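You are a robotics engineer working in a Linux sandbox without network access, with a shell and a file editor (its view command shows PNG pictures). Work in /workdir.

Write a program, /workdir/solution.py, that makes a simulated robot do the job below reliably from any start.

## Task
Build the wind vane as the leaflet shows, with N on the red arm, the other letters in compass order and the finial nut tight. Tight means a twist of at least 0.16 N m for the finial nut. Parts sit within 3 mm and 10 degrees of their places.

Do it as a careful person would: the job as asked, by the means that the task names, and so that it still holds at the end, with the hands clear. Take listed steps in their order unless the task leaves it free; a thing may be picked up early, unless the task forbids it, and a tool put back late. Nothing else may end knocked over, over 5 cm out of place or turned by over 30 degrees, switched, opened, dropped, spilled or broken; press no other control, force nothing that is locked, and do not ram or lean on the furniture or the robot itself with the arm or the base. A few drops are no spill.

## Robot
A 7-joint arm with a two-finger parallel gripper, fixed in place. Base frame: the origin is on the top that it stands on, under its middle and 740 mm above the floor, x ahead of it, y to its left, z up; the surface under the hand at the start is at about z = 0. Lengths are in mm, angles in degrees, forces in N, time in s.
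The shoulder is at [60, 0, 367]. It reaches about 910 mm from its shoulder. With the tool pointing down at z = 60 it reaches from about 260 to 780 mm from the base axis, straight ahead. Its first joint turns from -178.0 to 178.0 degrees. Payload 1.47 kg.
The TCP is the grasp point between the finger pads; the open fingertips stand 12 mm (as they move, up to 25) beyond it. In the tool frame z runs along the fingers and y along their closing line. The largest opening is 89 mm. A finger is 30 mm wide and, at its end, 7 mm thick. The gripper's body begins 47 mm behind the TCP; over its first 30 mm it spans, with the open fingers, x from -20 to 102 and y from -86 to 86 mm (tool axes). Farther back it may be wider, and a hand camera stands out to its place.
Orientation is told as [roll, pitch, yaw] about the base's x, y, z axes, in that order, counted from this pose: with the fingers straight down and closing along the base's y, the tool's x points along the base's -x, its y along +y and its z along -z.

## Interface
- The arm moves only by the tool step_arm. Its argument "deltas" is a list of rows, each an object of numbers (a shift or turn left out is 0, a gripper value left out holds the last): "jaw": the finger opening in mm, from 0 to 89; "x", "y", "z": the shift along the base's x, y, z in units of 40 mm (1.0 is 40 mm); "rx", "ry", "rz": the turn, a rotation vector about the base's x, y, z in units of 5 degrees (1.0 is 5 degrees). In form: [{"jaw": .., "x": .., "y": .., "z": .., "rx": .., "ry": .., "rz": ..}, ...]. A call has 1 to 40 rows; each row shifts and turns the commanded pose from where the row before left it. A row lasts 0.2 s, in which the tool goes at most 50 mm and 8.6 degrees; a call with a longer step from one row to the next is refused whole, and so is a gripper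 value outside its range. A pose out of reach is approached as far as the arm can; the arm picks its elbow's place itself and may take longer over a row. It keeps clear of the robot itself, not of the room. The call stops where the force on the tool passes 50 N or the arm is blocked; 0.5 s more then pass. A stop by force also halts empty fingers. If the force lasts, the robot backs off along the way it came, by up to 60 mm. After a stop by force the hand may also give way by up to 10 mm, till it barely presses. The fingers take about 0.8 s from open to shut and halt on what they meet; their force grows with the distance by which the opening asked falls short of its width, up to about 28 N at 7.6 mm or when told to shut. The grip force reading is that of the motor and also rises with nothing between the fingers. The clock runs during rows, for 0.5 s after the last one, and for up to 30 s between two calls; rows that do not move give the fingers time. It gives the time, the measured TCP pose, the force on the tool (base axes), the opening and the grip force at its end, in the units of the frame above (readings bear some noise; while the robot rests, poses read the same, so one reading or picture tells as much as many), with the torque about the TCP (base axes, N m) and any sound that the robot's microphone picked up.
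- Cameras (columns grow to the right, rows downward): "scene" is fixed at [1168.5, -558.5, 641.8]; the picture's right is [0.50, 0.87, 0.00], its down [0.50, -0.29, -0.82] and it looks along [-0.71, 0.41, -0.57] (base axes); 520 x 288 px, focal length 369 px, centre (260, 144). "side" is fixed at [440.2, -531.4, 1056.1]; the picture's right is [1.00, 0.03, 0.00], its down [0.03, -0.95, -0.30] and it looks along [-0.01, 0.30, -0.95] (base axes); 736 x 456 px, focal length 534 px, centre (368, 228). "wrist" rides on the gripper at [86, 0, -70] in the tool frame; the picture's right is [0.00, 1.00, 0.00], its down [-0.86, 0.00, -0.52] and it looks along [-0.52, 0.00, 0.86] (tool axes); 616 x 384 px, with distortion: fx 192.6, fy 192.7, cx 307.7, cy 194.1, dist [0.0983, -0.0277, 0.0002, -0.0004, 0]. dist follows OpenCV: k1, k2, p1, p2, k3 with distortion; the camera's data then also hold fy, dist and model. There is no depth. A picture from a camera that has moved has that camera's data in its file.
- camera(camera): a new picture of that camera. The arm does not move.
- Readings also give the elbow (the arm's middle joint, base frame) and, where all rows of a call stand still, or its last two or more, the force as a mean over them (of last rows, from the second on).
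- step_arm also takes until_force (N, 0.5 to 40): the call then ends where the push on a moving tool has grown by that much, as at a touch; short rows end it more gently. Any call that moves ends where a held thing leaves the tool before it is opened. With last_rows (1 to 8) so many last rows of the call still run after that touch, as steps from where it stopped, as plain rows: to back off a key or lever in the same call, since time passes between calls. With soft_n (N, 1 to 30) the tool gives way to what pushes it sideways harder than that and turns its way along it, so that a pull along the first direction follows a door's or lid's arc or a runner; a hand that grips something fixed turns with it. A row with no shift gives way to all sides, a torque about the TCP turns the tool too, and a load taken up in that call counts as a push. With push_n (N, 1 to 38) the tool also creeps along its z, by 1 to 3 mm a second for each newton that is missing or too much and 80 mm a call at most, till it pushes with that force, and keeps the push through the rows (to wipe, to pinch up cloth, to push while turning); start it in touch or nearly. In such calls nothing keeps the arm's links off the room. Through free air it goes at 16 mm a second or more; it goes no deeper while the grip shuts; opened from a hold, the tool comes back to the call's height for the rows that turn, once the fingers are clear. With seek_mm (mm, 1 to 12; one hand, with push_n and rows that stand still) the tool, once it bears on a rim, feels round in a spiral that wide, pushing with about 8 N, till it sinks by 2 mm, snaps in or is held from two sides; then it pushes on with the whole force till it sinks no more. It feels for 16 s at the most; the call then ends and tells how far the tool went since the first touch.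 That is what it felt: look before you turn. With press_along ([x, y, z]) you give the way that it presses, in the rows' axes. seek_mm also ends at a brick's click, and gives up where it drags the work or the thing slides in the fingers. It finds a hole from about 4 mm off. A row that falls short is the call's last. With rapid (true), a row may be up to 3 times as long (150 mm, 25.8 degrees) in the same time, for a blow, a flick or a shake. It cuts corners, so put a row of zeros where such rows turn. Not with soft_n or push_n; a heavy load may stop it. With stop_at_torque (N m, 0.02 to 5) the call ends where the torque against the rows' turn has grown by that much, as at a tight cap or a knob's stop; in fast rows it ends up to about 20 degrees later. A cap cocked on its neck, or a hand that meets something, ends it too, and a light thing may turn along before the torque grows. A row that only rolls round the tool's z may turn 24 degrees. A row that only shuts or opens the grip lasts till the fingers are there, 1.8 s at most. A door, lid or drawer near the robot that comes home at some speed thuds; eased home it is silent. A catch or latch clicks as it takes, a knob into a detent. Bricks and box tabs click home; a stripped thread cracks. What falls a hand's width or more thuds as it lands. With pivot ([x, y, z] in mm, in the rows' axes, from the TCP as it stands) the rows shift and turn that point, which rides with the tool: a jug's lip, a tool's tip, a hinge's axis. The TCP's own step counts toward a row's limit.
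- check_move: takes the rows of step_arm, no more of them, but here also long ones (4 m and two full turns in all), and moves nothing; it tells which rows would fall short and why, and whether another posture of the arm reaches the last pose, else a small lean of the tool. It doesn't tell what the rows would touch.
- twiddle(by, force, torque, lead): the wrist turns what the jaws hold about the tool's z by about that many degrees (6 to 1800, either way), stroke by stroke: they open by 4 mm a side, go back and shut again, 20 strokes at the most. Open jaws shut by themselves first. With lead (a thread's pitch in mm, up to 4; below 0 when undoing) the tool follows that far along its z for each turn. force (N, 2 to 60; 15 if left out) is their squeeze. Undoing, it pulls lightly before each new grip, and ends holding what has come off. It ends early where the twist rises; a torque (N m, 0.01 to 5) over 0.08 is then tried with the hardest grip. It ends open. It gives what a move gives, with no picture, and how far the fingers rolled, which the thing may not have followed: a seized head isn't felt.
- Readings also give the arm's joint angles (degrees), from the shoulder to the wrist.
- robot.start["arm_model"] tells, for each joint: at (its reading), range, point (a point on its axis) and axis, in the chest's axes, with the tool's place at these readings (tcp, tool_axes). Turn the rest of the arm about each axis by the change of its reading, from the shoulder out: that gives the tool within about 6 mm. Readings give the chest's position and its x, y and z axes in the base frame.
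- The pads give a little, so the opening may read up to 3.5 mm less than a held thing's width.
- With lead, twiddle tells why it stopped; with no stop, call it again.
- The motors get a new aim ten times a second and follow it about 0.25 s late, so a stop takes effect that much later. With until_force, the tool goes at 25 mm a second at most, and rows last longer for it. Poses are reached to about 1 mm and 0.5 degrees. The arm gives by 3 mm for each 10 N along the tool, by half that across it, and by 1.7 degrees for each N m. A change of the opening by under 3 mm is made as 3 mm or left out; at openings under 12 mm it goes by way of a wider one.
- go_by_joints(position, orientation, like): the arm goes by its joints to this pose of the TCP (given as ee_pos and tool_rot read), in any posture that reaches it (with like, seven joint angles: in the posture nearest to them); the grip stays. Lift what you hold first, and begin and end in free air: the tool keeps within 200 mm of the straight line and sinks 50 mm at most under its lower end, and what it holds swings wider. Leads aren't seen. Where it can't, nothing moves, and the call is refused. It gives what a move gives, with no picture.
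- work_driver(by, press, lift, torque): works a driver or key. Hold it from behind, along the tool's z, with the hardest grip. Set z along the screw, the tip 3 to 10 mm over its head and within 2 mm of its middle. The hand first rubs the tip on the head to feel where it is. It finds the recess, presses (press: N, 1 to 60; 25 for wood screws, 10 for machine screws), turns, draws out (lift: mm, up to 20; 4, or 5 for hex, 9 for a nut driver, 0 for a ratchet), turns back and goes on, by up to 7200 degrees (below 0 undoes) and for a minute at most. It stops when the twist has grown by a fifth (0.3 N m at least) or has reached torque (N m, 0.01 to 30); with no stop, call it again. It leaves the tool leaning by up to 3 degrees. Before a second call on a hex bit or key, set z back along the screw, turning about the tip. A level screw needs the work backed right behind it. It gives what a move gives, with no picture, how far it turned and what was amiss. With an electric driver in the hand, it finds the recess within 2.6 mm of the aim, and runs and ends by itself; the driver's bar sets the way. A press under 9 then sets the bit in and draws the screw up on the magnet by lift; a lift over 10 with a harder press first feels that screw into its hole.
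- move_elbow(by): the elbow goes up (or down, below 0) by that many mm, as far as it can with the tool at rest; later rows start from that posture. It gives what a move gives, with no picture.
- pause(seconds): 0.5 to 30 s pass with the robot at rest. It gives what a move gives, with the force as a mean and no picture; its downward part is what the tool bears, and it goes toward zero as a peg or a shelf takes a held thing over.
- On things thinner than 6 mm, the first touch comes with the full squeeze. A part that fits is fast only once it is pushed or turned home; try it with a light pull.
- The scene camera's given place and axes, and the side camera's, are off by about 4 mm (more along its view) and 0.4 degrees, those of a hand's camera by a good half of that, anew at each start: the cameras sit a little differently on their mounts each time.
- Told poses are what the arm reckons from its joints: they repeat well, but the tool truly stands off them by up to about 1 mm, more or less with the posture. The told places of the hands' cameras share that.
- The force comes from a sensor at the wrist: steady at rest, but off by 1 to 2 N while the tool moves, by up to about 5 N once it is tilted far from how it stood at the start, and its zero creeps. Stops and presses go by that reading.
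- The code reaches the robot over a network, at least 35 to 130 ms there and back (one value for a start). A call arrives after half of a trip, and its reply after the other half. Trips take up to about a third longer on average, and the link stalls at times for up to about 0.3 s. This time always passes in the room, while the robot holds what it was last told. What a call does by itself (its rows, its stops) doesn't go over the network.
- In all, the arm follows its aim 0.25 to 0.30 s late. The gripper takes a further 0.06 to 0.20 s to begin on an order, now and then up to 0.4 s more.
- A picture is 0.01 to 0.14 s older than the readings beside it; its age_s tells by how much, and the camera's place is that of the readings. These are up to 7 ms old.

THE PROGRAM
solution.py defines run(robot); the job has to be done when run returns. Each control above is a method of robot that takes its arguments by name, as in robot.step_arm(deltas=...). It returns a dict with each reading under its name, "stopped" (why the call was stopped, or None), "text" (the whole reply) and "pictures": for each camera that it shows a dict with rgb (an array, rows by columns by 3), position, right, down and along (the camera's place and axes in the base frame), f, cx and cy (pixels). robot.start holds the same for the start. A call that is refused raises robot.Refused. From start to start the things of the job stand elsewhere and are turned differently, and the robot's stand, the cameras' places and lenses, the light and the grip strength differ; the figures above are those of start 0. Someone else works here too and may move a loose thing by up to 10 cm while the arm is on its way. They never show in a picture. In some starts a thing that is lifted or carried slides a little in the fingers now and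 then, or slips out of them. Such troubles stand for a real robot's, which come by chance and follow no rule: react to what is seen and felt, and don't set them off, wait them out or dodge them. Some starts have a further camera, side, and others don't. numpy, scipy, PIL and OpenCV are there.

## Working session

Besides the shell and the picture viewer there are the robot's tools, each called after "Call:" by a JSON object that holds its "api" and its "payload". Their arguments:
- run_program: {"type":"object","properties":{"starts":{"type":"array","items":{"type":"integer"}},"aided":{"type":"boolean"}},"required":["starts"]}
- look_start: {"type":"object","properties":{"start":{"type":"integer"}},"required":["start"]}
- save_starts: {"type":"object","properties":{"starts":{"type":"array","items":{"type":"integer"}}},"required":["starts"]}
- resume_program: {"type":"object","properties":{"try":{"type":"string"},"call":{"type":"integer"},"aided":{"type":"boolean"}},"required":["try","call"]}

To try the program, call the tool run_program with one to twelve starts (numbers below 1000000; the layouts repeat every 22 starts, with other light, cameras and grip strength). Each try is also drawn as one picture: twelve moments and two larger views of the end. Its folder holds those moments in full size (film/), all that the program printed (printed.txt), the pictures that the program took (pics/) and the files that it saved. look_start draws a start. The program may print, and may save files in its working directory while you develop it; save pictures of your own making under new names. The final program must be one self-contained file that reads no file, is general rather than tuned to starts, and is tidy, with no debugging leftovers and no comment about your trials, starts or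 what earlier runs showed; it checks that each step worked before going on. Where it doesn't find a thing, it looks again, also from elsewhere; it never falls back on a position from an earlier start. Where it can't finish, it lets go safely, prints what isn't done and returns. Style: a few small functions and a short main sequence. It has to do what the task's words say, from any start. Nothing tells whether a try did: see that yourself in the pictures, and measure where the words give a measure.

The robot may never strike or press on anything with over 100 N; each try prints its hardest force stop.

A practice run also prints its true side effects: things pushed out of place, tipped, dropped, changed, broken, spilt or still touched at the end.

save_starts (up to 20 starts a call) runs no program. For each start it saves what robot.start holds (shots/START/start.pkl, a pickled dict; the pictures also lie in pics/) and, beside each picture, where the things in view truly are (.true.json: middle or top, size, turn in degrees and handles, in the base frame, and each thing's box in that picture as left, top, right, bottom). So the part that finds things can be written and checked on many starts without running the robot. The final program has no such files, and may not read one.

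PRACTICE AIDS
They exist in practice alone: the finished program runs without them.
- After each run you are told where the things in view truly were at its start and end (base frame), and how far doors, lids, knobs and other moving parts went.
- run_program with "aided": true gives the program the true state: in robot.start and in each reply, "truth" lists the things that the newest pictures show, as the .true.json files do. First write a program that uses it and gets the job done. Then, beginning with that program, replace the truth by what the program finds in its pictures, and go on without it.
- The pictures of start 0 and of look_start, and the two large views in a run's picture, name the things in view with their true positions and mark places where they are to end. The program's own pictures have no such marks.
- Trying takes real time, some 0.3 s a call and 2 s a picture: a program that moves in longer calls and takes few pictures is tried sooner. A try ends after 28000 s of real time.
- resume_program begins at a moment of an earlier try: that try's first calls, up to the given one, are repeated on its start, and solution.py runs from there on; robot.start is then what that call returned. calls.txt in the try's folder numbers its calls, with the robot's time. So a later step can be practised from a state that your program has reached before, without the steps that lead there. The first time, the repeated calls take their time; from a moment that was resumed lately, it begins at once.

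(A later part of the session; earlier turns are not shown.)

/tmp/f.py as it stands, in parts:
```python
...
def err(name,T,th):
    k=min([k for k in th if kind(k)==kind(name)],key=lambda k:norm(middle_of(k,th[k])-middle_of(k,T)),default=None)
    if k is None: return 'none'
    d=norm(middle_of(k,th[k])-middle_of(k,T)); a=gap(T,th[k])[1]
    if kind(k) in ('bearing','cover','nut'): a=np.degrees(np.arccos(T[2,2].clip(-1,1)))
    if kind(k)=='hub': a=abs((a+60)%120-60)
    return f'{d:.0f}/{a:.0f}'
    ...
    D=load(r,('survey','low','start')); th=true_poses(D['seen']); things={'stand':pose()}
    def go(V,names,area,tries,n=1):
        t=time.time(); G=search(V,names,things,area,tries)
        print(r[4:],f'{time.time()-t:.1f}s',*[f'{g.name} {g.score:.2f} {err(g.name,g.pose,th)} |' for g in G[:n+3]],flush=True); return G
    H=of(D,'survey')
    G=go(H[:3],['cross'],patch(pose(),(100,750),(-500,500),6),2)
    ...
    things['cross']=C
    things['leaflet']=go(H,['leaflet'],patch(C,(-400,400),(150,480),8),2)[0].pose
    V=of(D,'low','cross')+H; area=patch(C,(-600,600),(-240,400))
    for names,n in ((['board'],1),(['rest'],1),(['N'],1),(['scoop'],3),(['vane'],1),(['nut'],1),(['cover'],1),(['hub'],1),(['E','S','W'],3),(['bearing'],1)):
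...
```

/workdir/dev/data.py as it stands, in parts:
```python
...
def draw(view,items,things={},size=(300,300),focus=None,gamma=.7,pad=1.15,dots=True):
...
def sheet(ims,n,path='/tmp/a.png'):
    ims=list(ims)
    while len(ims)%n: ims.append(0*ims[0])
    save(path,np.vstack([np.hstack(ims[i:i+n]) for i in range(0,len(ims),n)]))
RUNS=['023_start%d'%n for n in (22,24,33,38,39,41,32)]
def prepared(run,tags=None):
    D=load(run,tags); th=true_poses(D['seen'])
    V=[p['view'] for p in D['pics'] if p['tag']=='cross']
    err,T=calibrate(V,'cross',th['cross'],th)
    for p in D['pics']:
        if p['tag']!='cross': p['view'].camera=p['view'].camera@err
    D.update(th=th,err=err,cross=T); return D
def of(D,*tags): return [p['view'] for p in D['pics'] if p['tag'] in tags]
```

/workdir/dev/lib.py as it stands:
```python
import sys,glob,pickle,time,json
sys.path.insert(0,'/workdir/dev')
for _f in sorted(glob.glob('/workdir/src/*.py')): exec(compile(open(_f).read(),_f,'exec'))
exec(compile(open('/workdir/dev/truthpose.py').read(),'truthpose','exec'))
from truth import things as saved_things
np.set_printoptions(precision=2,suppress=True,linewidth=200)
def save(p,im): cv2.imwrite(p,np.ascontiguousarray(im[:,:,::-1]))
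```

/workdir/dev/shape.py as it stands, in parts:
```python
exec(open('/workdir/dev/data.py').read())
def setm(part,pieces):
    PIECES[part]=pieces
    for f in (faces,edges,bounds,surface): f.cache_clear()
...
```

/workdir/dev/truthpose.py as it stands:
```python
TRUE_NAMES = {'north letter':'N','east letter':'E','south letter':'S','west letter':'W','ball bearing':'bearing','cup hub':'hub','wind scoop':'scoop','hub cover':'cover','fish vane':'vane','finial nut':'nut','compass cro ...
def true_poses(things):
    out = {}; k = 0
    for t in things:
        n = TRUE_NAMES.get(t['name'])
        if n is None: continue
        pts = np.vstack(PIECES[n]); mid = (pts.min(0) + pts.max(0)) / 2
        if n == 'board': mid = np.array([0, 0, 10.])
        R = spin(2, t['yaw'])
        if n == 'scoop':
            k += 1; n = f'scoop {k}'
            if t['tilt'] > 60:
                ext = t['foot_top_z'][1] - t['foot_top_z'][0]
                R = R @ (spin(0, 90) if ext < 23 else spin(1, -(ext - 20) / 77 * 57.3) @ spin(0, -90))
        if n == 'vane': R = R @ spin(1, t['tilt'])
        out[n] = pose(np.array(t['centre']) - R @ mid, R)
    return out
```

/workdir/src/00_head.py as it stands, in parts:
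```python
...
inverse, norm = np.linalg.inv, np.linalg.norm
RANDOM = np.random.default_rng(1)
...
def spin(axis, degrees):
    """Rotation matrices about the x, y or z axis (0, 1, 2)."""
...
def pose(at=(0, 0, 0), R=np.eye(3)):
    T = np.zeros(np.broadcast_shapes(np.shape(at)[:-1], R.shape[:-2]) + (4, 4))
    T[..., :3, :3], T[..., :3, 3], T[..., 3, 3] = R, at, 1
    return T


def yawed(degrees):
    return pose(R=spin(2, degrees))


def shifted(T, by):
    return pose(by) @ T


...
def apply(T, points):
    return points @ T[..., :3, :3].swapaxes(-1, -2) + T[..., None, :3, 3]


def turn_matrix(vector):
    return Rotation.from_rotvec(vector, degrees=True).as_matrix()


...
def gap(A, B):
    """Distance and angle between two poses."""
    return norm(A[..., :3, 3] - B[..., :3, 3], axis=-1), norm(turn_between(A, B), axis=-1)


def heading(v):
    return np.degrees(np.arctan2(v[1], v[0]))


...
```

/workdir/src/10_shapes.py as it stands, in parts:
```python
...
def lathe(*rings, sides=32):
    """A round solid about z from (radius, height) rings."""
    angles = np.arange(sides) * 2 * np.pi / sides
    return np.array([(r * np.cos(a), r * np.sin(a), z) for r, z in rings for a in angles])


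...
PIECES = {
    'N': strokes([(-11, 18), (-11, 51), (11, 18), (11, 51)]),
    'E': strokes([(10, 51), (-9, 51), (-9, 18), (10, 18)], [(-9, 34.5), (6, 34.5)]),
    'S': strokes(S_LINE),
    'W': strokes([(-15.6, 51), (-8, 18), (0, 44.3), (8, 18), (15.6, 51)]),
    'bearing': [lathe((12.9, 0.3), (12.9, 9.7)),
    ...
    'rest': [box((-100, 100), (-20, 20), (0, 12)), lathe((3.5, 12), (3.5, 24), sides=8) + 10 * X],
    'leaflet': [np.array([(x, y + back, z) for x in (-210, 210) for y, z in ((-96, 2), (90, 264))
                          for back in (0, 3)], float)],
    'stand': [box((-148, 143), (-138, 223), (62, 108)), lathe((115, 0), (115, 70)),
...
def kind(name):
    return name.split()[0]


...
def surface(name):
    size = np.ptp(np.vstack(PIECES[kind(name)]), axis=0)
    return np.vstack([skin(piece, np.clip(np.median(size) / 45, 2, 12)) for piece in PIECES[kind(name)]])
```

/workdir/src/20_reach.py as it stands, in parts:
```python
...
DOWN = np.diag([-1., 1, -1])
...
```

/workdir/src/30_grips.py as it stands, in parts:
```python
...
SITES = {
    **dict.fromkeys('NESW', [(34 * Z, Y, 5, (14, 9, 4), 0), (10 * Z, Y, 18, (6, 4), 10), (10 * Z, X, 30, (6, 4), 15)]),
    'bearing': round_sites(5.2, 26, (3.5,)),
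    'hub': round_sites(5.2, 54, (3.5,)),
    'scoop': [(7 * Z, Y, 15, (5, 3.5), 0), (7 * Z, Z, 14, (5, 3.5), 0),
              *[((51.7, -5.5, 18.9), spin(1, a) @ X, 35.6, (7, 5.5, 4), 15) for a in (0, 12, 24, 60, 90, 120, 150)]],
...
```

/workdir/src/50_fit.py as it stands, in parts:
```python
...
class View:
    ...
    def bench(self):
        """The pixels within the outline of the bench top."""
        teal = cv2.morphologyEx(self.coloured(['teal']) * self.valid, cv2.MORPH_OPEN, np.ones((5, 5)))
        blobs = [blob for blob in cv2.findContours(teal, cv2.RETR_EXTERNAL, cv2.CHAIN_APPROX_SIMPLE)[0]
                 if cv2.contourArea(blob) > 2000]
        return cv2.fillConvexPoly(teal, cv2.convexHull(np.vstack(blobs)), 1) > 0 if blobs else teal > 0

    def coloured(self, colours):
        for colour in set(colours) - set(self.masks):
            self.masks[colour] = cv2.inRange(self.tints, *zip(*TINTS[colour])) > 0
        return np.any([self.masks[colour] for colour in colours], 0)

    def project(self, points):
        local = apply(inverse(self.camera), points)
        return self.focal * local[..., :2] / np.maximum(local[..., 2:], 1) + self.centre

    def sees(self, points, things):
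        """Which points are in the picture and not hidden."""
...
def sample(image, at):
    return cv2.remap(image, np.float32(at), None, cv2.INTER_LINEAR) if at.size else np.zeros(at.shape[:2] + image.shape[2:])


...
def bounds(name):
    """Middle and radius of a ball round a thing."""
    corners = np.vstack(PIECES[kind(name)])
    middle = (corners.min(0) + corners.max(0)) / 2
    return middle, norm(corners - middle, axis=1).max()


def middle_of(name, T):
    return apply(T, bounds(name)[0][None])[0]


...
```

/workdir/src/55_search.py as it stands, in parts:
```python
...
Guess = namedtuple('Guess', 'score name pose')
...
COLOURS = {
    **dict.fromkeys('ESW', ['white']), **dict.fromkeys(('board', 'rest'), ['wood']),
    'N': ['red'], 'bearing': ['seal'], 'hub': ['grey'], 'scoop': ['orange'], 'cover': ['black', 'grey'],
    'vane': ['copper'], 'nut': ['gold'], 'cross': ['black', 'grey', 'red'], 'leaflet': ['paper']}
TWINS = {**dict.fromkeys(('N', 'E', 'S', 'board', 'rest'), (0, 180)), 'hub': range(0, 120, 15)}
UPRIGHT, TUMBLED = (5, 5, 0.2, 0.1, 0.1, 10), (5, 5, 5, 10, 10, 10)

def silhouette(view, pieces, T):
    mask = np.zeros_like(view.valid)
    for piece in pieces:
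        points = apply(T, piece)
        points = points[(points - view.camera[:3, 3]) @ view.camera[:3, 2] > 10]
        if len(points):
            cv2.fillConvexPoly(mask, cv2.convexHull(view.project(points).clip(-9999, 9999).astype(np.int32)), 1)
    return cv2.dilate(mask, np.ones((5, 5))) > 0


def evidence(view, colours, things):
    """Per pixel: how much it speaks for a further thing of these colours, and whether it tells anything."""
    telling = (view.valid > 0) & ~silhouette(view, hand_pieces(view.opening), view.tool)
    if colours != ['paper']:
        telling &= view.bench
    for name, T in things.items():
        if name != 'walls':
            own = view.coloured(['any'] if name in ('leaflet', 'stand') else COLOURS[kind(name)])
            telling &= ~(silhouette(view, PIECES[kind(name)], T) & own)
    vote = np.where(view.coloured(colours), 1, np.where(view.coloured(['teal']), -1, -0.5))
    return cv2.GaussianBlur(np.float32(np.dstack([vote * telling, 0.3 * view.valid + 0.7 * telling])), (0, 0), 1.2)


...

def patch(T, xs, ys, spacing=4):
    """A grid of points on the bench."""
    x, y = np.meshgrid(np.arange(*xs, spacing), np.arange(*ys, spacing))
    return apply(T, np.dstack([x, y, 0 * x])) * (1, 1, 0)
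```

View /tmp/a.png

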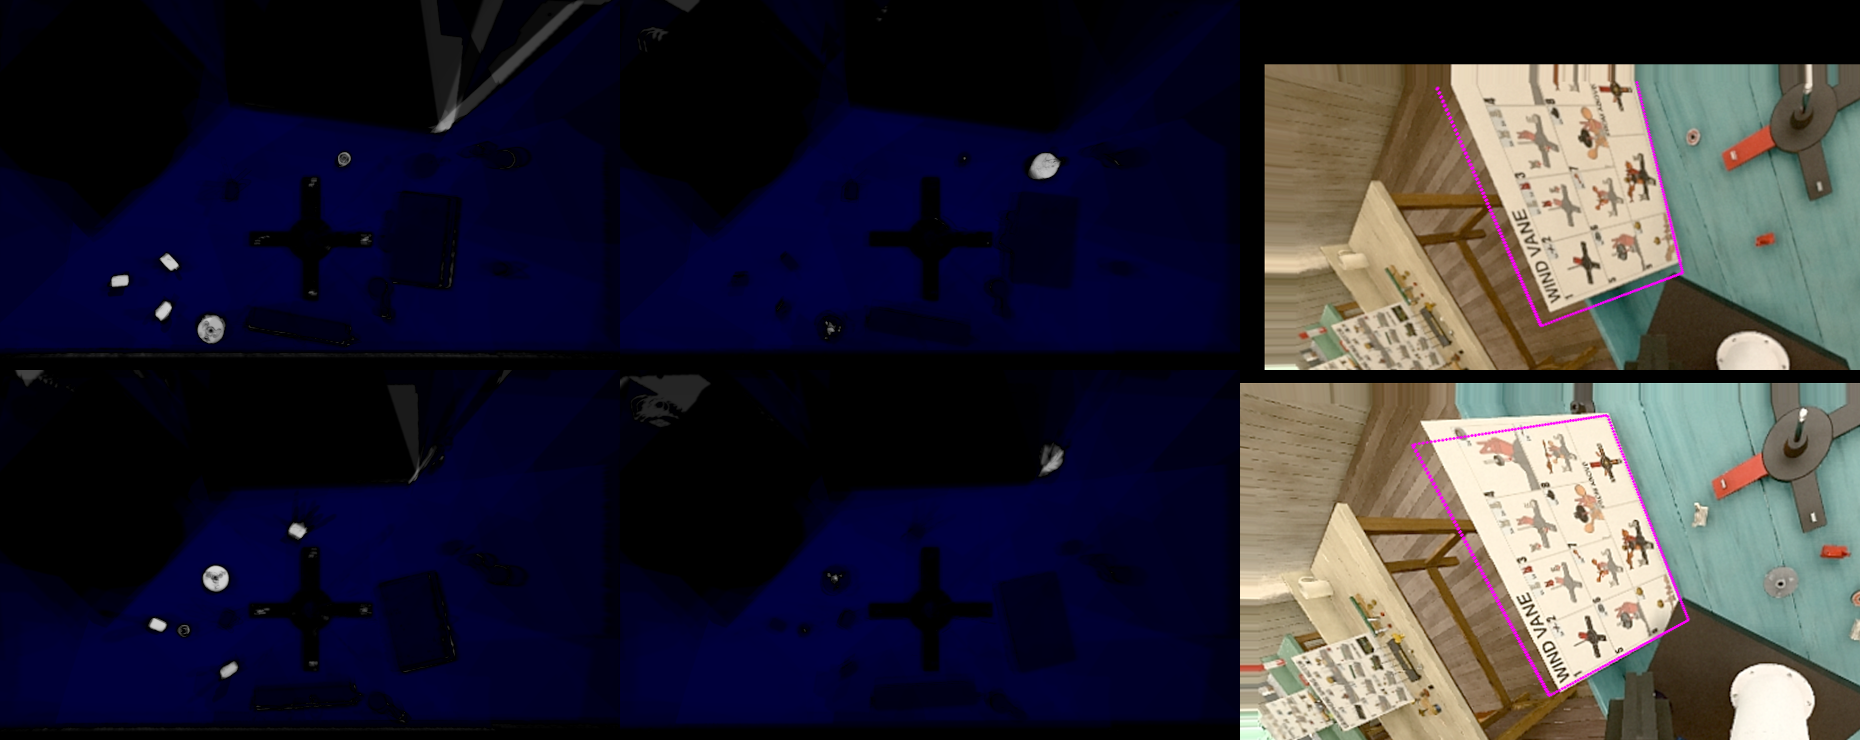

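```bash
cd /workdir && cat > /tmp/g.py <<'E'
exec(open('/workdir/dev/shape.py').read())
DS=[prepared(r,('survey',)) for r in RUNS]
C=[[of(D,'survey'),D['th']['leaflet'],{'stand':pose()}] for D in DS if 'leaflet' in D['th']]
def build(y1,z1): return [np.array([(x,y+b,z) for x in (-210,210) for y,z in ((-96,1),(y1,z1)) for b in (0,1)],float)]
for y1 in (30,38,46,54,62):
  for z1 in (258,264):
    setm('leaflet',build(y1,z1)); R=[fit(c[0],'leaflet',c[1],c[2],UPRIGHT,6) for c in C]
    print(y1,z1,np.mean([s for T,s in R]).round(3),np.mean([(inverse(c[1])@T)[:3,3] for c,(T,s) in zip(C,R)],0))
E
python /tmp/g.py
```

```text
30 258 0.386 [ 2.61 -0.66 -0.14]
30 264 0.36 [ 2.06 -0.53 -0.07]
38 258 0.372 [ 0.97 -0.98 -0.02]
38 264 0.373 [3.96 1.43 0.1 ]
46 258 0.432 [0.59 1.5  0.57]
46 264 0.525 [0.95 2.78 0.84]
54 258 0.461 [0.7  1.61 0.61]
54 264 0.704 [ 0.2  -1.1   1.19]
62 258 0.586 [-0.56 -1.55  1.03]
62 264 0.609 [-0.27 -4.34  0.22]
```

```bash
cd /workdir && sed -i 's/((-96, 2), (90, 264))/((-97, 1), (54, 265))/; s/for back in (0, 3)\], float)\],/for back in (0, 1)], float)],/' src/10_shapes.py && python - <<'E'
s=open('/tmp/f.py').read()
s=s.replace("""print(r[4:],f'{time.time()-t:.1f}s',*[f'{g.name} {g.score:.2f} {err(g.name,g.pose,th)} |' for g in G[:n+3]],flush=True); return G""","""K=[]
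        for g in G:
            if all(norm(middle_of(h.name,h.pose)-middle_of(g.name,g.pose))>20 for h in K): K.append(g)
        print(*[f'{g.name} {g.score:.2f} {err(g.name,g.pose,th)}' for g in K[:n]],*[f'({g.score:.2f})' for g in K[n:n+1]],end=' | ',flush=True); return G""")
s=s.replace("    H=of(D,'survey')","    H=of(D,'survey'); print('\\n',r)").replace("(-600,600),(-240,400)","(-500,540),(-240,390)")
open('/tmp/f.py','w').write(s)
E
python /tmp/f.py 0 > /tmp/a.txt 2>&1 & python /tmp/f.py 1 > /tmp/b.txt 2>&1; wait; cat /tmp/a.txt /tmp/b.txt
```

```text
 023_start22
cross 0.88 2/0 | leaflet 0.52 13/179 (0.51) | board 1.00 1/0 | rest 0.94 1/0 (0.11) | N 0.88 1/0 | scoop 0.84 2/10 scoop 0.81 1/4 scoop 0.54 162/136 (0.52) | vane 0.88 3/0 (0.41) | nut 0.73 7/85 | cover 0.95 1/0 (0.74) | hub 0.88 1/0 (0.36) | W 1.01 1/180 S 0.95 1/1 E 0.91 1/1 (0.58) | bearing 0.70 1/0 (0.61) | 
 023_start33
cross 0.77 3/180 (0.16) | leaflet 0.51 45/164 (0.49) | board 0.62 5/0 (0.43) | rest 0.80 4/179 (-0.04) | N 0.49 0/16 | scoop 0.78 2/30 scoop 0.52 4/8 scoop 0.25 36/174 (0.19) | vane 0.57 6/3 (0.46) | nut 0.52 8/133 | cover 0.65 4/0 (0.63) | hub 0.64 1/2 (0.48) | W 0.61 433/87 E 0.57 506/99 W 0.57 1/14 (0.54) | bearing 0.59 3/0 (0.33) | 
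 023_start39
cross 0.89 3/0 | leaflet 0.50 31/174 (0.47) | board 0.87 2/1 (0.39) | rest 0.82 3/1 (0.01) | N 0.61 2/1 | scoop 0.76 2/25 scoop 0.55 192/74 scoop 0.50 12/78 (0.49) | vane 0.72 1/2 (0.45) | nut 0.69 6/80 (0.30) | cover 0.74 557/0 (0.61) | hub 0.39 184/2 (0.34) | S 0.72 2/10 W 0.59 161/78 E 0.57 497/156 (0.56) | bearing 0.61 7/8 (0.39) | 
 023_start32
cross 0.88 1/0 (0.19) | leaflet 0.49 6/169 (0.47) | board 0.83 1/0 (0.48) | rest 0.80 2/0 (0.16) | N 0.72 2/1 | scoop 0.84 1/25 scoop 0.77 1/3 scoop 0.51 34/100 (0.48) | vane 0.70 10/3 (0.52) | nut 0.77 1/0 | cover 0.77 1/0 (0.74) | hub 0.78 2/0 (0.35) | W 0.62 418/153 E 0.59 516/128 E 0.55 494/179 (0.55) | bearing 0.77 2/0 (0.41) | 
 023_start24
cross 0.77 4/0 | leaflet 0.49 41/156 (0.45) | board 0.93 1/0 (0.36) | rest 0.99 0/180 | N 0.74 1/0 | scoop 0.81 1/3 scoop 0.81 1/4 scoop 0.52 40/138 (0.29) | vane 0.82 2/1 (0.43) | nut 0.73 2/16 | cover 0.82 2/1 (0.68) | hub 0.79 0/1 (0.34) | S 0.87 2/1 E 0.56 191/171 E 0.55 260/92 (0.55) | bearing 0.84 2/1 (0.33) | 
 023_start38
cross 0.83 2/0 | leaflet 0.57 114/178 (0.55) | board 0.90 1/0 (0.37) | rest 0.73 2/180 (0.67) | N 0.87 1/1 | scoop 0.80 1/3 scoop 0.77 4/5 scoop 0.76 2/5 (0.60) | vane 0.92 1/0 (0.19) | nut 0.95 1/0 | cover 0.92 1/0 (0.69) | hub 0.78 2/2 (0.26) | W 0.99 1/180 E 0.59 297/93 W 0.56 295/84 (0.54) | bearing 0.66 211/61 (0.62) | 
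 023_start41
cross 0.69 3/0 (0.26) | leaflet 0.46 84/154 (0.46) | board 0.91 1/1 (0.56) | rest 0.81 1/0 (0.34) | N 0.73 1/0 | scoop 0.73 1/4 scoop 0.53 8/71 scoop 0.51 19/173 (0.46) | vane 0.86 3/1 (0.21) | nut 0.62 6/119 | cover 0.83 3/0 (0.65) | hub 0.74 78/4 (0.29) | S 0.84 1/0 E 0.59 115/151 E 0.54 95/166 (0.48) | bearing 0.37 447/71 (0.36) | 
```

```bash
cd /workdir && python - <<'E'
s=open('src/55_search.py').read()
a=s.index("    return cv2.GaussianBlur(np.float32(np.dstack([vote"); b=s.index("def patch(")
s=s[:a]+'''    return cv2.GaussianBlur(np.float32(np.dstack([vote * telling, telling])), (0, 0), 1.2)


def votes(views, maps, points):
    """The mean vote for each row of points; near views count most, and blind ones a little."""
    vote = weight = 0
    for view, image in zip(views, maps):
        nearness = 1 / ((points[:, :1] - view.camera[:3, 3]) ** 2).sum((1, 2))
        ayes, telling = sample(image, view.project(points)).mean(1).T
        vote, weight = vote + nearness * ayes, weight + nearness * (telling + 0.8 / len(views))
    return vote / weight * (1 + 0.8 / len(views))


@cache
def marks(part):
    """Points spread over a thing that show its colour."""
    points = lathe((8.2, 10), (8.2, 0), sides=50) if part == 'bearing' else surface(part)
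    chosen, far = [], np.full(len(points), np.inf)
    for _ in range(70):
        chosen.append(points[far.argmax()])
        far = np.minimum(far, norm(points - chosen[-1], axis=1))
    return np.array(chosen)


def likeness(views, maps, part, poses):
    """How well the silhouette of a thing lies on its colour, from -1 to 1."""
    points = apply(poses, marks(part))
    return votes(views, maps, points) - 0.03 * np.maximum(-1 - points[..., 2].min(1), 0)


@cache
def rests(part):
    """Poses in which a part can lie on the bench."""
    planes, middle = ConvexHull(np.vstack(PIECES[part])).equations, surface(part).mean(0)
    feet = middle - planes[:, :3] * (planes @ (*middle, 1))[:, None]
    stable = planes[(feet @ planes[:, :3].T + planes[:, 3]).max(1) < 0.3]
    lying = pose(-stable[:, 3:] * Z, np.array([Rotation.align_vectors([-Z], [down])[0].as_matrix() for down in stable[:, :3]]))
    leaning = pose(9 * Z, spin(0, RANDOM.uniform(0, 360, len(lying)))) @ pose(-7 * Z)
    return np.vstack([lying, leaning]) if part == 'scoop' else lying


def climb(views, maps, part, spots, yaws, tumbled):
    """Tries many poses at some spots and improves the best of them at random."""
    count, (middle, radius) = 6000 if tumbled else 1500, bounds(part)
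    poses = yawed(RANDOM.choice(yaws, count)) @ (RANDOM.choice(rests(part), count) if tumbled else pose())
    shifts = RANDOM.choice(spots, count) - apply(poses, RANDOM.choice(marks(part), (count, 1)))[:, 0]
    shifts[:, 2] = RANDOM.choice([0, 0, 12], count) * (part in SITES)
    poses = shifted(poses, shifts)
    scores = likeness(views, maps, part, poses)
    spread = np.multiply((1, 1, 0.5 * tumbled, tumbled, 0.7 * tumbled, 2), np.repeat((2 + radius / 12, 7), 3))
    for keep, scale in zip(np.geomspace(count / 50, 8, 11).astype(int), np.geomspace(1.3, 0.1, 11)):
        poses, twists = poses[np.argsort(-scores)[:keep]], RANDOM.normal(0, scale, (keep, 20, 6)) * spread
        twists[:, 0], about = 0, apply(poses, middle[None])
        turns = turn_matrix(twists[..., 3:].reshape(-1, 3)).reshape(keep, 20, 3, 3)
        tried = pose(about + twists[..., :3], turns) @ shifted(poses[:, None], -about)
        scores = likeness(views, maps, part, tried.reshape(-1, 4, 4)).reshape(keep, 20)
        poses, scores = tried[np.arange(keep), scores.argmax(1)], scores.max(1)
    kept = []
    for T in poses[np.argsort(-scores)]:
        if all(np.greater(gap(T, other), (8, 25)).any() for other in kept):
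            kept.append(T)
    return kept[:3]


def judged(views, maps, name, T, things, tumbled):
    """Fits a rough pose to the edges and scores it; lying poses start a little behind."""
    if name == 'bearing' and T[2, 2] < 0:
        T = T @ pose(10 * Z, DOWN)
    T, share = fit(views, name, T, things, TUMBLED if tumbled else UPRIGHT, 4 + bounds(name)[1] / 30)
    return Guess(share + 0.4 * likeness(views, maps, kind(name), T[None])[0] - 0.06 * (tumbled and T[2, 2] < 2), name, T)


def guess(views, maps, names, things, spots, yaws):
    """Guesses at what lies at some spots: upright at first, then in any pose."""
    guesses = []
    for tumbled in [True] if kind(names[0]) == 'scoop' else [False, True] if names[0] in SITES else [False]:
        if max([found.score for found in guesses], default=0) < 0.75:
            for name in names:
                poses = climb(views, maps, kind(name), spots, yaws, tumbled)
                poses += [poses[0] @ yawed(turn) for turn in TWINS.get(name, ())]
                guesses += [judged(views, maps, name, T, things, tumbled) for T in poses]
    return guesses


def search(views, names, things, area, tries, yaws=range(360)):
    """Guesses, the best first, at the likeliest places of an area, for things of one colour."""
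    maps = [evidence(view, COLOURS[kind(names[0])], things) for view in views]
    radius, heights = bounds(names[0])[1], (60, 130, 200) if names == ['leaflet'] else (8, 20)
    hot = np.max([[votes(views, maps, row[:, None] + height * Z) for row in area] for height in heights], 0).clip(0, 1) ** 2
    guesses = []
    for _ in range(tries):
        heat = cv2.GaussianBlur(hot, (0, 0), radius / 4 / norm(area[0, 1] - area[0, 0]))
        seed = area.reshape(-1, 3)[heat.argmax()]
        spots = area[(hot > 0.1) & (norm(area - seed, axis=2) < radius)]
        if not len(spots):
            break
        blur = [norm(view.camera[:3, 3] - seed) / (sample(image, view.project(seed[None, None]))[0, 0, 1] + 0.3 * view.sees(seed[None], {})[0] + 0.01)
                for view, image in zip(views, maps)]
        guesses += guess(*[[items[i] for i in np.argsort(blur)[:4]] for items in (views, maps)], names, things, spots, yaws)
        hot[norm(area - seed, axis=2) < 0.7 * radius] = 0
    return sorted(guesses, key=lambda found: -found.score)


'''+s[b:]
s=s.replace("""(0, 180)), 'hub': range(0, 120, 15)}""","""[180]), 'hub': range(15, 120, 15)}""")
open('src/55_search.py','w').write(s)
s=open('/tmp/f.py').read()
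s=s.replace("def go(V,names,area,tries,n=1):","def go(V,names,area,tries,n=1,**k):").replace("search(V,names,things,area,tries)","search(V,names,things,area,tries,**k)").replace("(150,480),8),2)","(150,480),8),1,yaws=heading(C[:3,0])+np.arange(-45,45))")
s=s.replace("end=' | '","f'{time.time()-t:.0f}s',end=' | '")
open('/tmp/f.py','w').write(s)
E
python /tmp/f.py 0 > /tmp/a.txt 2>&1 & python /tmp/f.py 1 > /tmp/b.txt 2>&1; wait; cat /tmp/a.txt /tmp/b.txt
```

```text
 023_start22
cross 0.81 2/0 1s | leaflet 0.98 21/1 0s | board 0.95 1/0 (0.31) 2s | rest 0.85 1/180 (0.07) 2s | N 0.83 1/0 1s | scoop 0.73 2/4 scoop 0.62 31/95 scoop 0.53 149/132 (0.36) 3s | vane 0.81 3/0 (0.40) 3s | nut 0.96 1/0 (0.46) 2s | cover 0.93 1/0 (0.70) 2s | hub 0.80 1/0 (0.24) 4s | W 0.96 1/180 E 0.90 1/1 S 0.88 1/1 (0.48) 6s | bearing 0.48 491/83 (0.33) 2s | 
 023_start33
cross 0.73 3/0 (0.27) 0s | leaflet 0.85 22/1 0s | board 0.50 3/1 (0.33) 2s | rest 0.70 4/1 1s | N 0.46 2/17 1s | scoop 0.48 27/180 scoop 0.46 7/76 scoop 0.46 13/154 (0.21) 3s | vane 0.52 3/2 (0.41) 3s | nut 0.53 6/0 (0.27) 2s | cover 0.63 4/0 (0.62) 2s | hub 0.58 1/1 (0.48) 5s | S 0.59 212/31 W 0.52 1/175 E 0.49 387/63 (0.47) 10s | bearing 0.52 343/70 2s | 
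 023_start39
cross 0.83 3/90 (0.36) 0s | leaflet 0.94 20/1 (0.42) 0s | board 0.80 2/1 (0.30) 2s | rest 0.77 3/1 (0.18) 1s | N 0.54 2/0 (0.21) 2s | scoop 0.85 1/23 scoop 0.51 200/165 scoop 0.39 10/72 (0.33) 2s | vane 0.66 4/3 (0.51) 3s | nut 0.78 3/0 (0.40) 2s | cover 0.80 76/0 (0.71) 2s | hub 0.66 0/4 (0.25) 5s | W 0.89 3/1 E 0.89 2/1 S 0.74 2/1 (0.57) 7s | bearing 0.50 288/0 (0.23) 2s | 
 023_start32
cross 0.85 1/0 (0.29) 0s | leaflet 1.02 32/1 (0.40) 0s | board 0.79 1/0 (0.36) 2s | rest 0.73 2/0 (0.65) 2s | N 0.64 2/1 1s | scoop 0.65 1/3 scoop 0.48 203/89 scoop 0.47 138/113 (0.44) 2s | vane 0.58 3/0 (0.34) 3s | nut 0.74 2/0 (0.32) 2s | cover 0.86 1/0 (0.73) 2s | hub 0.74 2/1 (0.21) 5s | E 0.87 1/1 S 0.85 1/1 W 0.76 1/180 (0.56) 5s | bearing 0.75 2/0 (0.35) 2s | 
 023_start24
cross 0.73 4/180 1s | leaflet 0.96 20/1 0s | board 0.93 1/0 (0.31) 2s | rest 0.94 1/0 1s | N 0.68 1/0 1s | scoop 0.51 41/150 scoop 0.45 36/117 scoop 0.44 10/75 (0.40) 3s | vane 0.72 2/1 (0.32) 3s | nut 0.77 1/0 1s | cover 0.78 2/0 (0.64) 2s | hub 0.74 0/1 (0.40) 5s | E 0.87 1/1 S 0.81 1/0 W 0.77 1/1 (0.45) 7s | bearing 0.83 1/0 (0.35) 2s | 
 023_start38
cross 0.76 2/90 (0.25) 0s | leaflet 0.97 20/1 0s | board 0.86 1/0 (0.24) 2s | rest 0.69 2/0 (0.23) 1s | N 0.82 1/1 (0.19) 1s | scoop 0.61 3/78 scoop 0.58 225/83 scoop 0.56 201/73 (0.54) 2s | vane 0.66 2/1 (0.32) 3s | nut 0.90 1/0 1s | cover 0.92 1/0 (0.66) 1s | hub 0.71 2/2 (0.20) 6s | W 0.92 1/0 S 0.91 2/1 E 0.85 1/1 (0.40) 6s | bearing 0.73 2/0 (0.49) 2s | 
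 023_start41
cross 0.66 3/90 (0.23) 0s | leaflet 0.99 19/1 0s | board 0.86 1/1 (0.40) 2s | rest 0.78 1/0 (-0.15) 1s | N 0.69 1/0 1s | scoop 0.48 5/21 scoop 0.47 246/156 scoop 0.46 22/156 (0.42) 3s | vane 0.67 2/1 (0.29) 3s | nut 0.65 1/0 (0.33) 2s | cover 0.81 3/0 (0.62) 2s | hub 0.68 78/4 (0.49) 5s | E 0.92 2/0 W 0.82 1/179 S 0.78 1/0 (0.48) 6s | bearing 0.48 411/82 (0.42) 3s | 
```

```bash
cd /workdir && sed -i "s/    if n == 'board'/    if n == 'leaflet': mid = np.array([0, 0, 133.])\n        if n == 'board'/" dev/truthpose.py && cat > /tmp/g.py <<'E'
exec(open('/workdir/dev/data.py').read())
ims=[]
for r in ('023_start24','023_start33','023_start41'):
    D=prepared(r,('survey','low')); th=D['th']; things={'stand':pose(),'cross':D['cross'],**{k:th[k] for k in('leaflet','board','rest','vane') if k in th}}
    V=of(D,'low','cross','survey'); area=patch(D['cross'],(-500,540),(-240,390),1.7)
    for col in (['orange'],['black','grey'],['seal']):
        maps=[evidence(v,col,things) for v in V]
        hot=np.max([[votes(V,maps,row[:,None]+h*Z) for row in area] for h in (8,20)],0)
        ims.append(np.uint8(np.dstack([hot.clip(0,1),hot.clip(0,1),hot.clip(0,1)-.3*hot.clip(-1,0)])*255)[::-1])
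        if col==['orange']:
          for k in th:
            if kind(k)=='scoop':
                seed=middle_of(k,th[k])*(1,1,0)
                blur=[norm(view.camera[:3, 3] - seed) / (sample(image, view.project(seed[None, None]))[0, 0, 1] + 0.3 * view.sees(seed[None], {})[0] + 0.01) for view, image in zip(V, maps)]
                v4,m4=[[items[i] for i in np.argsort(blur)[:4]] for items in (V, maps)]
                g=judged(v4,m4,'scoop',th[k],things,True)
                Ts=climb(v4,m4,'scoop',area[(hot>.3)&(norm(area-seed,axis=2)<45)],range(360),True)
                print(r,k,np.sort(blur)[:4].round(),round(g.score,2),likeness(v4,m4,'scoop',np.array([th[k],g.pose])),'found',likeness(v4,m4,'scoop',np.array(Ts)),[gap(T,g.pose)[1].round() for T in Ts],[round(judged(v4,m4,'scoop',T,things,True).score,2) for T in Ts])
sheet(ims,3)
E
python /tmp/g.py | sed 's/np.float64//g'
```

```text
023_start24 scoop 1 [215. 234. 434. 481.] 0.57 [0.52 0.61] found [0.79 0.78 0.77] [(146.0), (138.0), (129.0)] [(0.4), (0.37), (0.38)]
023_start24 scoop 2 [192. 199. 229. 239.] 0.69 [0.69 0.66] found [0.84 0.84] [(135.0), (145.0)] [(0.46), (0.49)]
023_start24 scoop 3 [217. 234. 267. 283.] 0.72 [0.6  0.65] found [0.72 0.71 0.71] [(120.0), (166.0), (25.0)] [(0.45), (0.52), (0.71)]
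023_start33 scoop 1 [243. 361. 414. 519.] 0.28 [ 0.13 -0.  ] found [0.41] [(105.0)] [(0.18)]
023_start33 scoop 2 [181. 200. 231. 234.] 0.61 [0.59 0.7 ] found [0.81 0.8  0.8 ] [(149.0), (170.0), (106.0)] [(0.47), (0.47), (0.4)]
023_start33 scoop 3 [221. 243. 970. 989.] 0.49 [0.66 0.61] found [0.76 0.75 0.75] [(174.0), (7.0), (161.0)] [(0.39), (0.52), (0.4)]
023_start41 scoop 1 [179. 212. 236. 265.] 0.66 [0.52 0.53] found [0.62 0.6  0.59] [(52.0), (8.0), (163.0)] [(0.36), (0.66), (0.38)]
023_start41 scoop 2 [221. 302. 382. 430.] 0.64 [0.45 0.44] found [0.56 0.56 0.55] [(134.0), (80.0), (102.0)] [(0.42), (0.42), (0.41)]
023_start41 scoop 3 [229. 233. 236. 246.] 0.55 [0.43 0.52] found [0.8  0.78 0.75] [(170.0), (175.0), (176.0)] [(0.46), (0.41), (0.36)]
```

View /tmp/a.png

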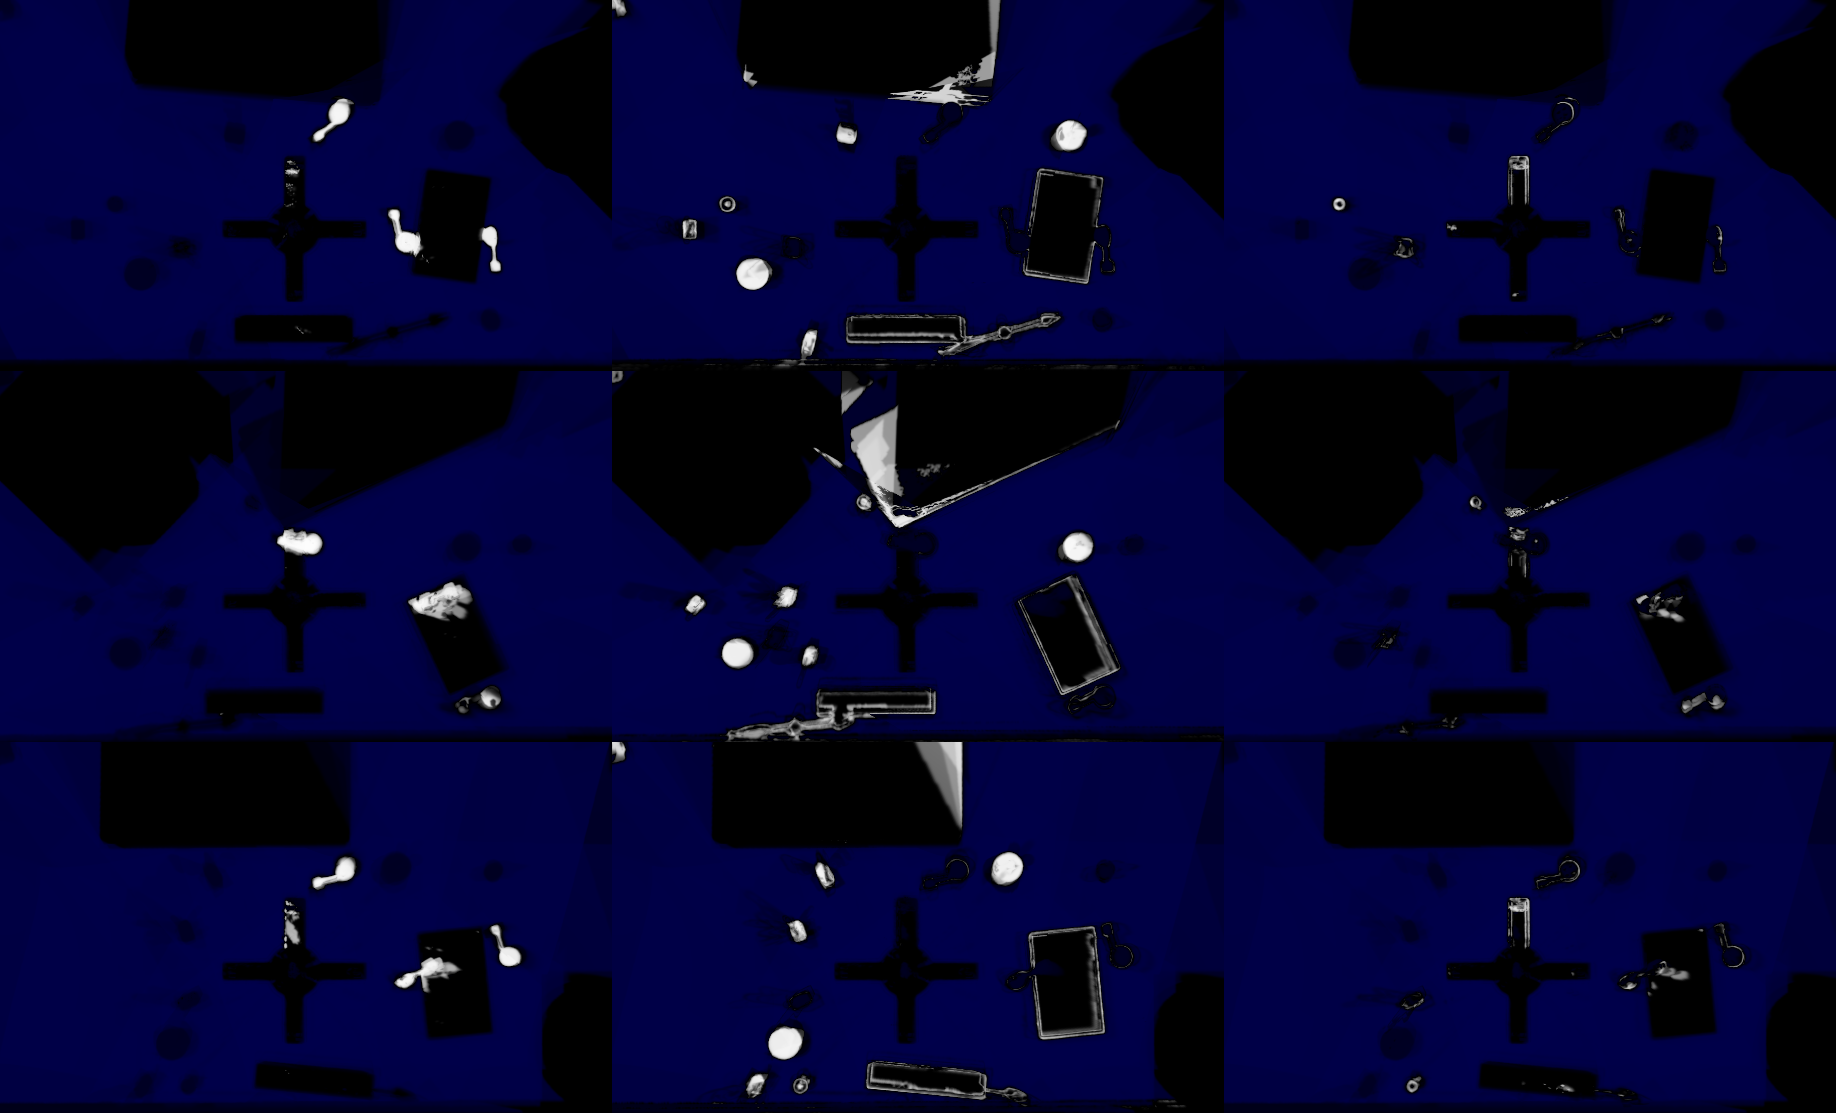

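```bash
cd /workdir && python - <<'E'
s=open('src/55_search.py').read()
s=s.replace("""            own = view.coloured(['any'] if name in ('leaflet', 'stand') else COLOURS[kind(name)])""","""            own = grown(view.coloured(['any'] if name in ('leaflet', 'stand') else COLOURS[kind(name)]))""")
s=s.replace("""    vote = np.where(view.coloured(colours), 1, np.where(view.coloured(['teal']), -1, -0.5))""","""    vote = np.where(view.coloured(['teal']), -1, np.where(grown(view.coloured(colours)), 1, -0.5))""")
s=s.replace("    return cv2.dilate(mask, np.ones((5, 5))) > 0","    return grown(mask)")
s=s.replace("def silhouette(","""def grown(mask):
    return cv2.dilate(np.uint8(mask), np.ones((5, 5))) > 0


def silhouette(""")
s=s.replace("'cover': ['black', 'grey']","'cover': ['black']")
s=s.replace("(tumbled and T[2, 2] < 2)","tumbled")
open('src/55_search.py','w').write(s)
s=open('dev/truthpose.py').read()
print(s)
E
python - <<'E'
s=open('/tmp/g.py').read()
s=s.replace("for col in (['orange'],['black','grey'],['seal']):","for col in (['orange'],):").replace("        ims.append(np.uint8","        (np.uint8")
s=s.replace("                print(r,k","                ims+=[draw(v,[('scoop',T)],focus=('scoop',g.pose),size=(200,200),pad=1.6) for T in (g.pose,Ts[0]) for v in v4]\n                print(r,k").replace("sheet(ims,3)","sheet(ims,8)")
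open('/tmp/g.py','w').write(s)
E
python /tmp/g.py | sed 's/np.float64//g'
```

```text
TRUE_NAMES = {'north letter':'N','east letter':'E','south letter':'S','west letter':'W','ball bearing':'bearing','cup hub':'hub','wind scoop':'scoop','hub cover':'cover','fish vane':'vane','finial nut':'nut','compass cross':'cross','leaflet':'leaflet','cup board':'board','vane rest':'rest'}
def true_poses(things):
    out = {}; k = 0
    for t in things:
        n = TRUE_NAMES.get(t['name'])
        if n is None: continue
        pts = np.vstack(PIECES[n]); mid = (pts.min(0) + pts.max(0)) / 2
        if n == 'leaflet': mid = np.array([0, 0, 133.])
        if n == 'board': mid = np.array([0, 0, 10.])
        R = spin(2, t['yaw'])
        if n == 'scoop':
            k += 1; n = f'scoop {k}'
            if t['tilt'] > 60:
                ext = t['foot_top_z'][1] - t['foot_top_z'][0]
                R = R @ (spin(0, 90) if ext < 23 else spin(1, -(ext - 20) / 77 * 57.3) @ spin(0, -90))
        if n == 'vane': R = R @ spin(1, t['tilt'])
        out[n] = pose(np.array(t['centre']) - R @ mid, R)
    return out

023_start24 scoop 1 [215. 234. 434. 481.] 0.69 [0.76 0.9 ] found [0.92 0.85 0.84] [(23.0), (157.0), (139.0)] [(0.79), (0.44), (0.59)]
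023_start24 scoop 2 [192. 199. 229. 239.] 0.79 [0.89 0.9 ] found [0.87 0.87 0.86] [(103.0), (160.0), (145.0)] [(0.49), (0.5), (0.48)]
023_start24 scoop 3 [217. 234. 267. 283.] 0.83 [0.86 0.93] found [0.94] [(1.0)] [(0.83)]
023_start33 scoop 1 [243. 361. 414. 519.] 0.43 [0.51 0.38] found [0.58] [(95.0)] [(0.26)]
023_start33 scoop 2 [182. 234. 266. 293.] 0.57 [0.7 0.8] found [0.89 0.87 0.85] [(58.0), (23.0), (93.0)] [(0.55), (0.67), (0.46)]
023_start33 scoop 3 [ 221.  246.  989. 1004.] 0.49 [0.66 0.6 ] found [0.75 0.75 0.73] [(162.0), (6.0), (12.0)] [(0.42), (0.49), (0.49)]
023_start41 scoop 1 [179. 212. 236. 265.] 0.79 [0.81 0.85] found [0.86 0.79] [(6.0), (98.0)] [(0.78), (0.46)]
023_start41 scoop 2 [221. 302. 384. 430.] 0.81 [0.84 0.85] found [0.87 0.84 0.82] [(23.0), (66.0), (138.0)] [(0.81), (0.54), (0.54)]
023_start41 scoop 3 [229. 236. 237. 248.] 0.65 [0.65 0.79] found [0.84 0.84] [(179.0), (172.0)] [(0.37), (0.44)]
```

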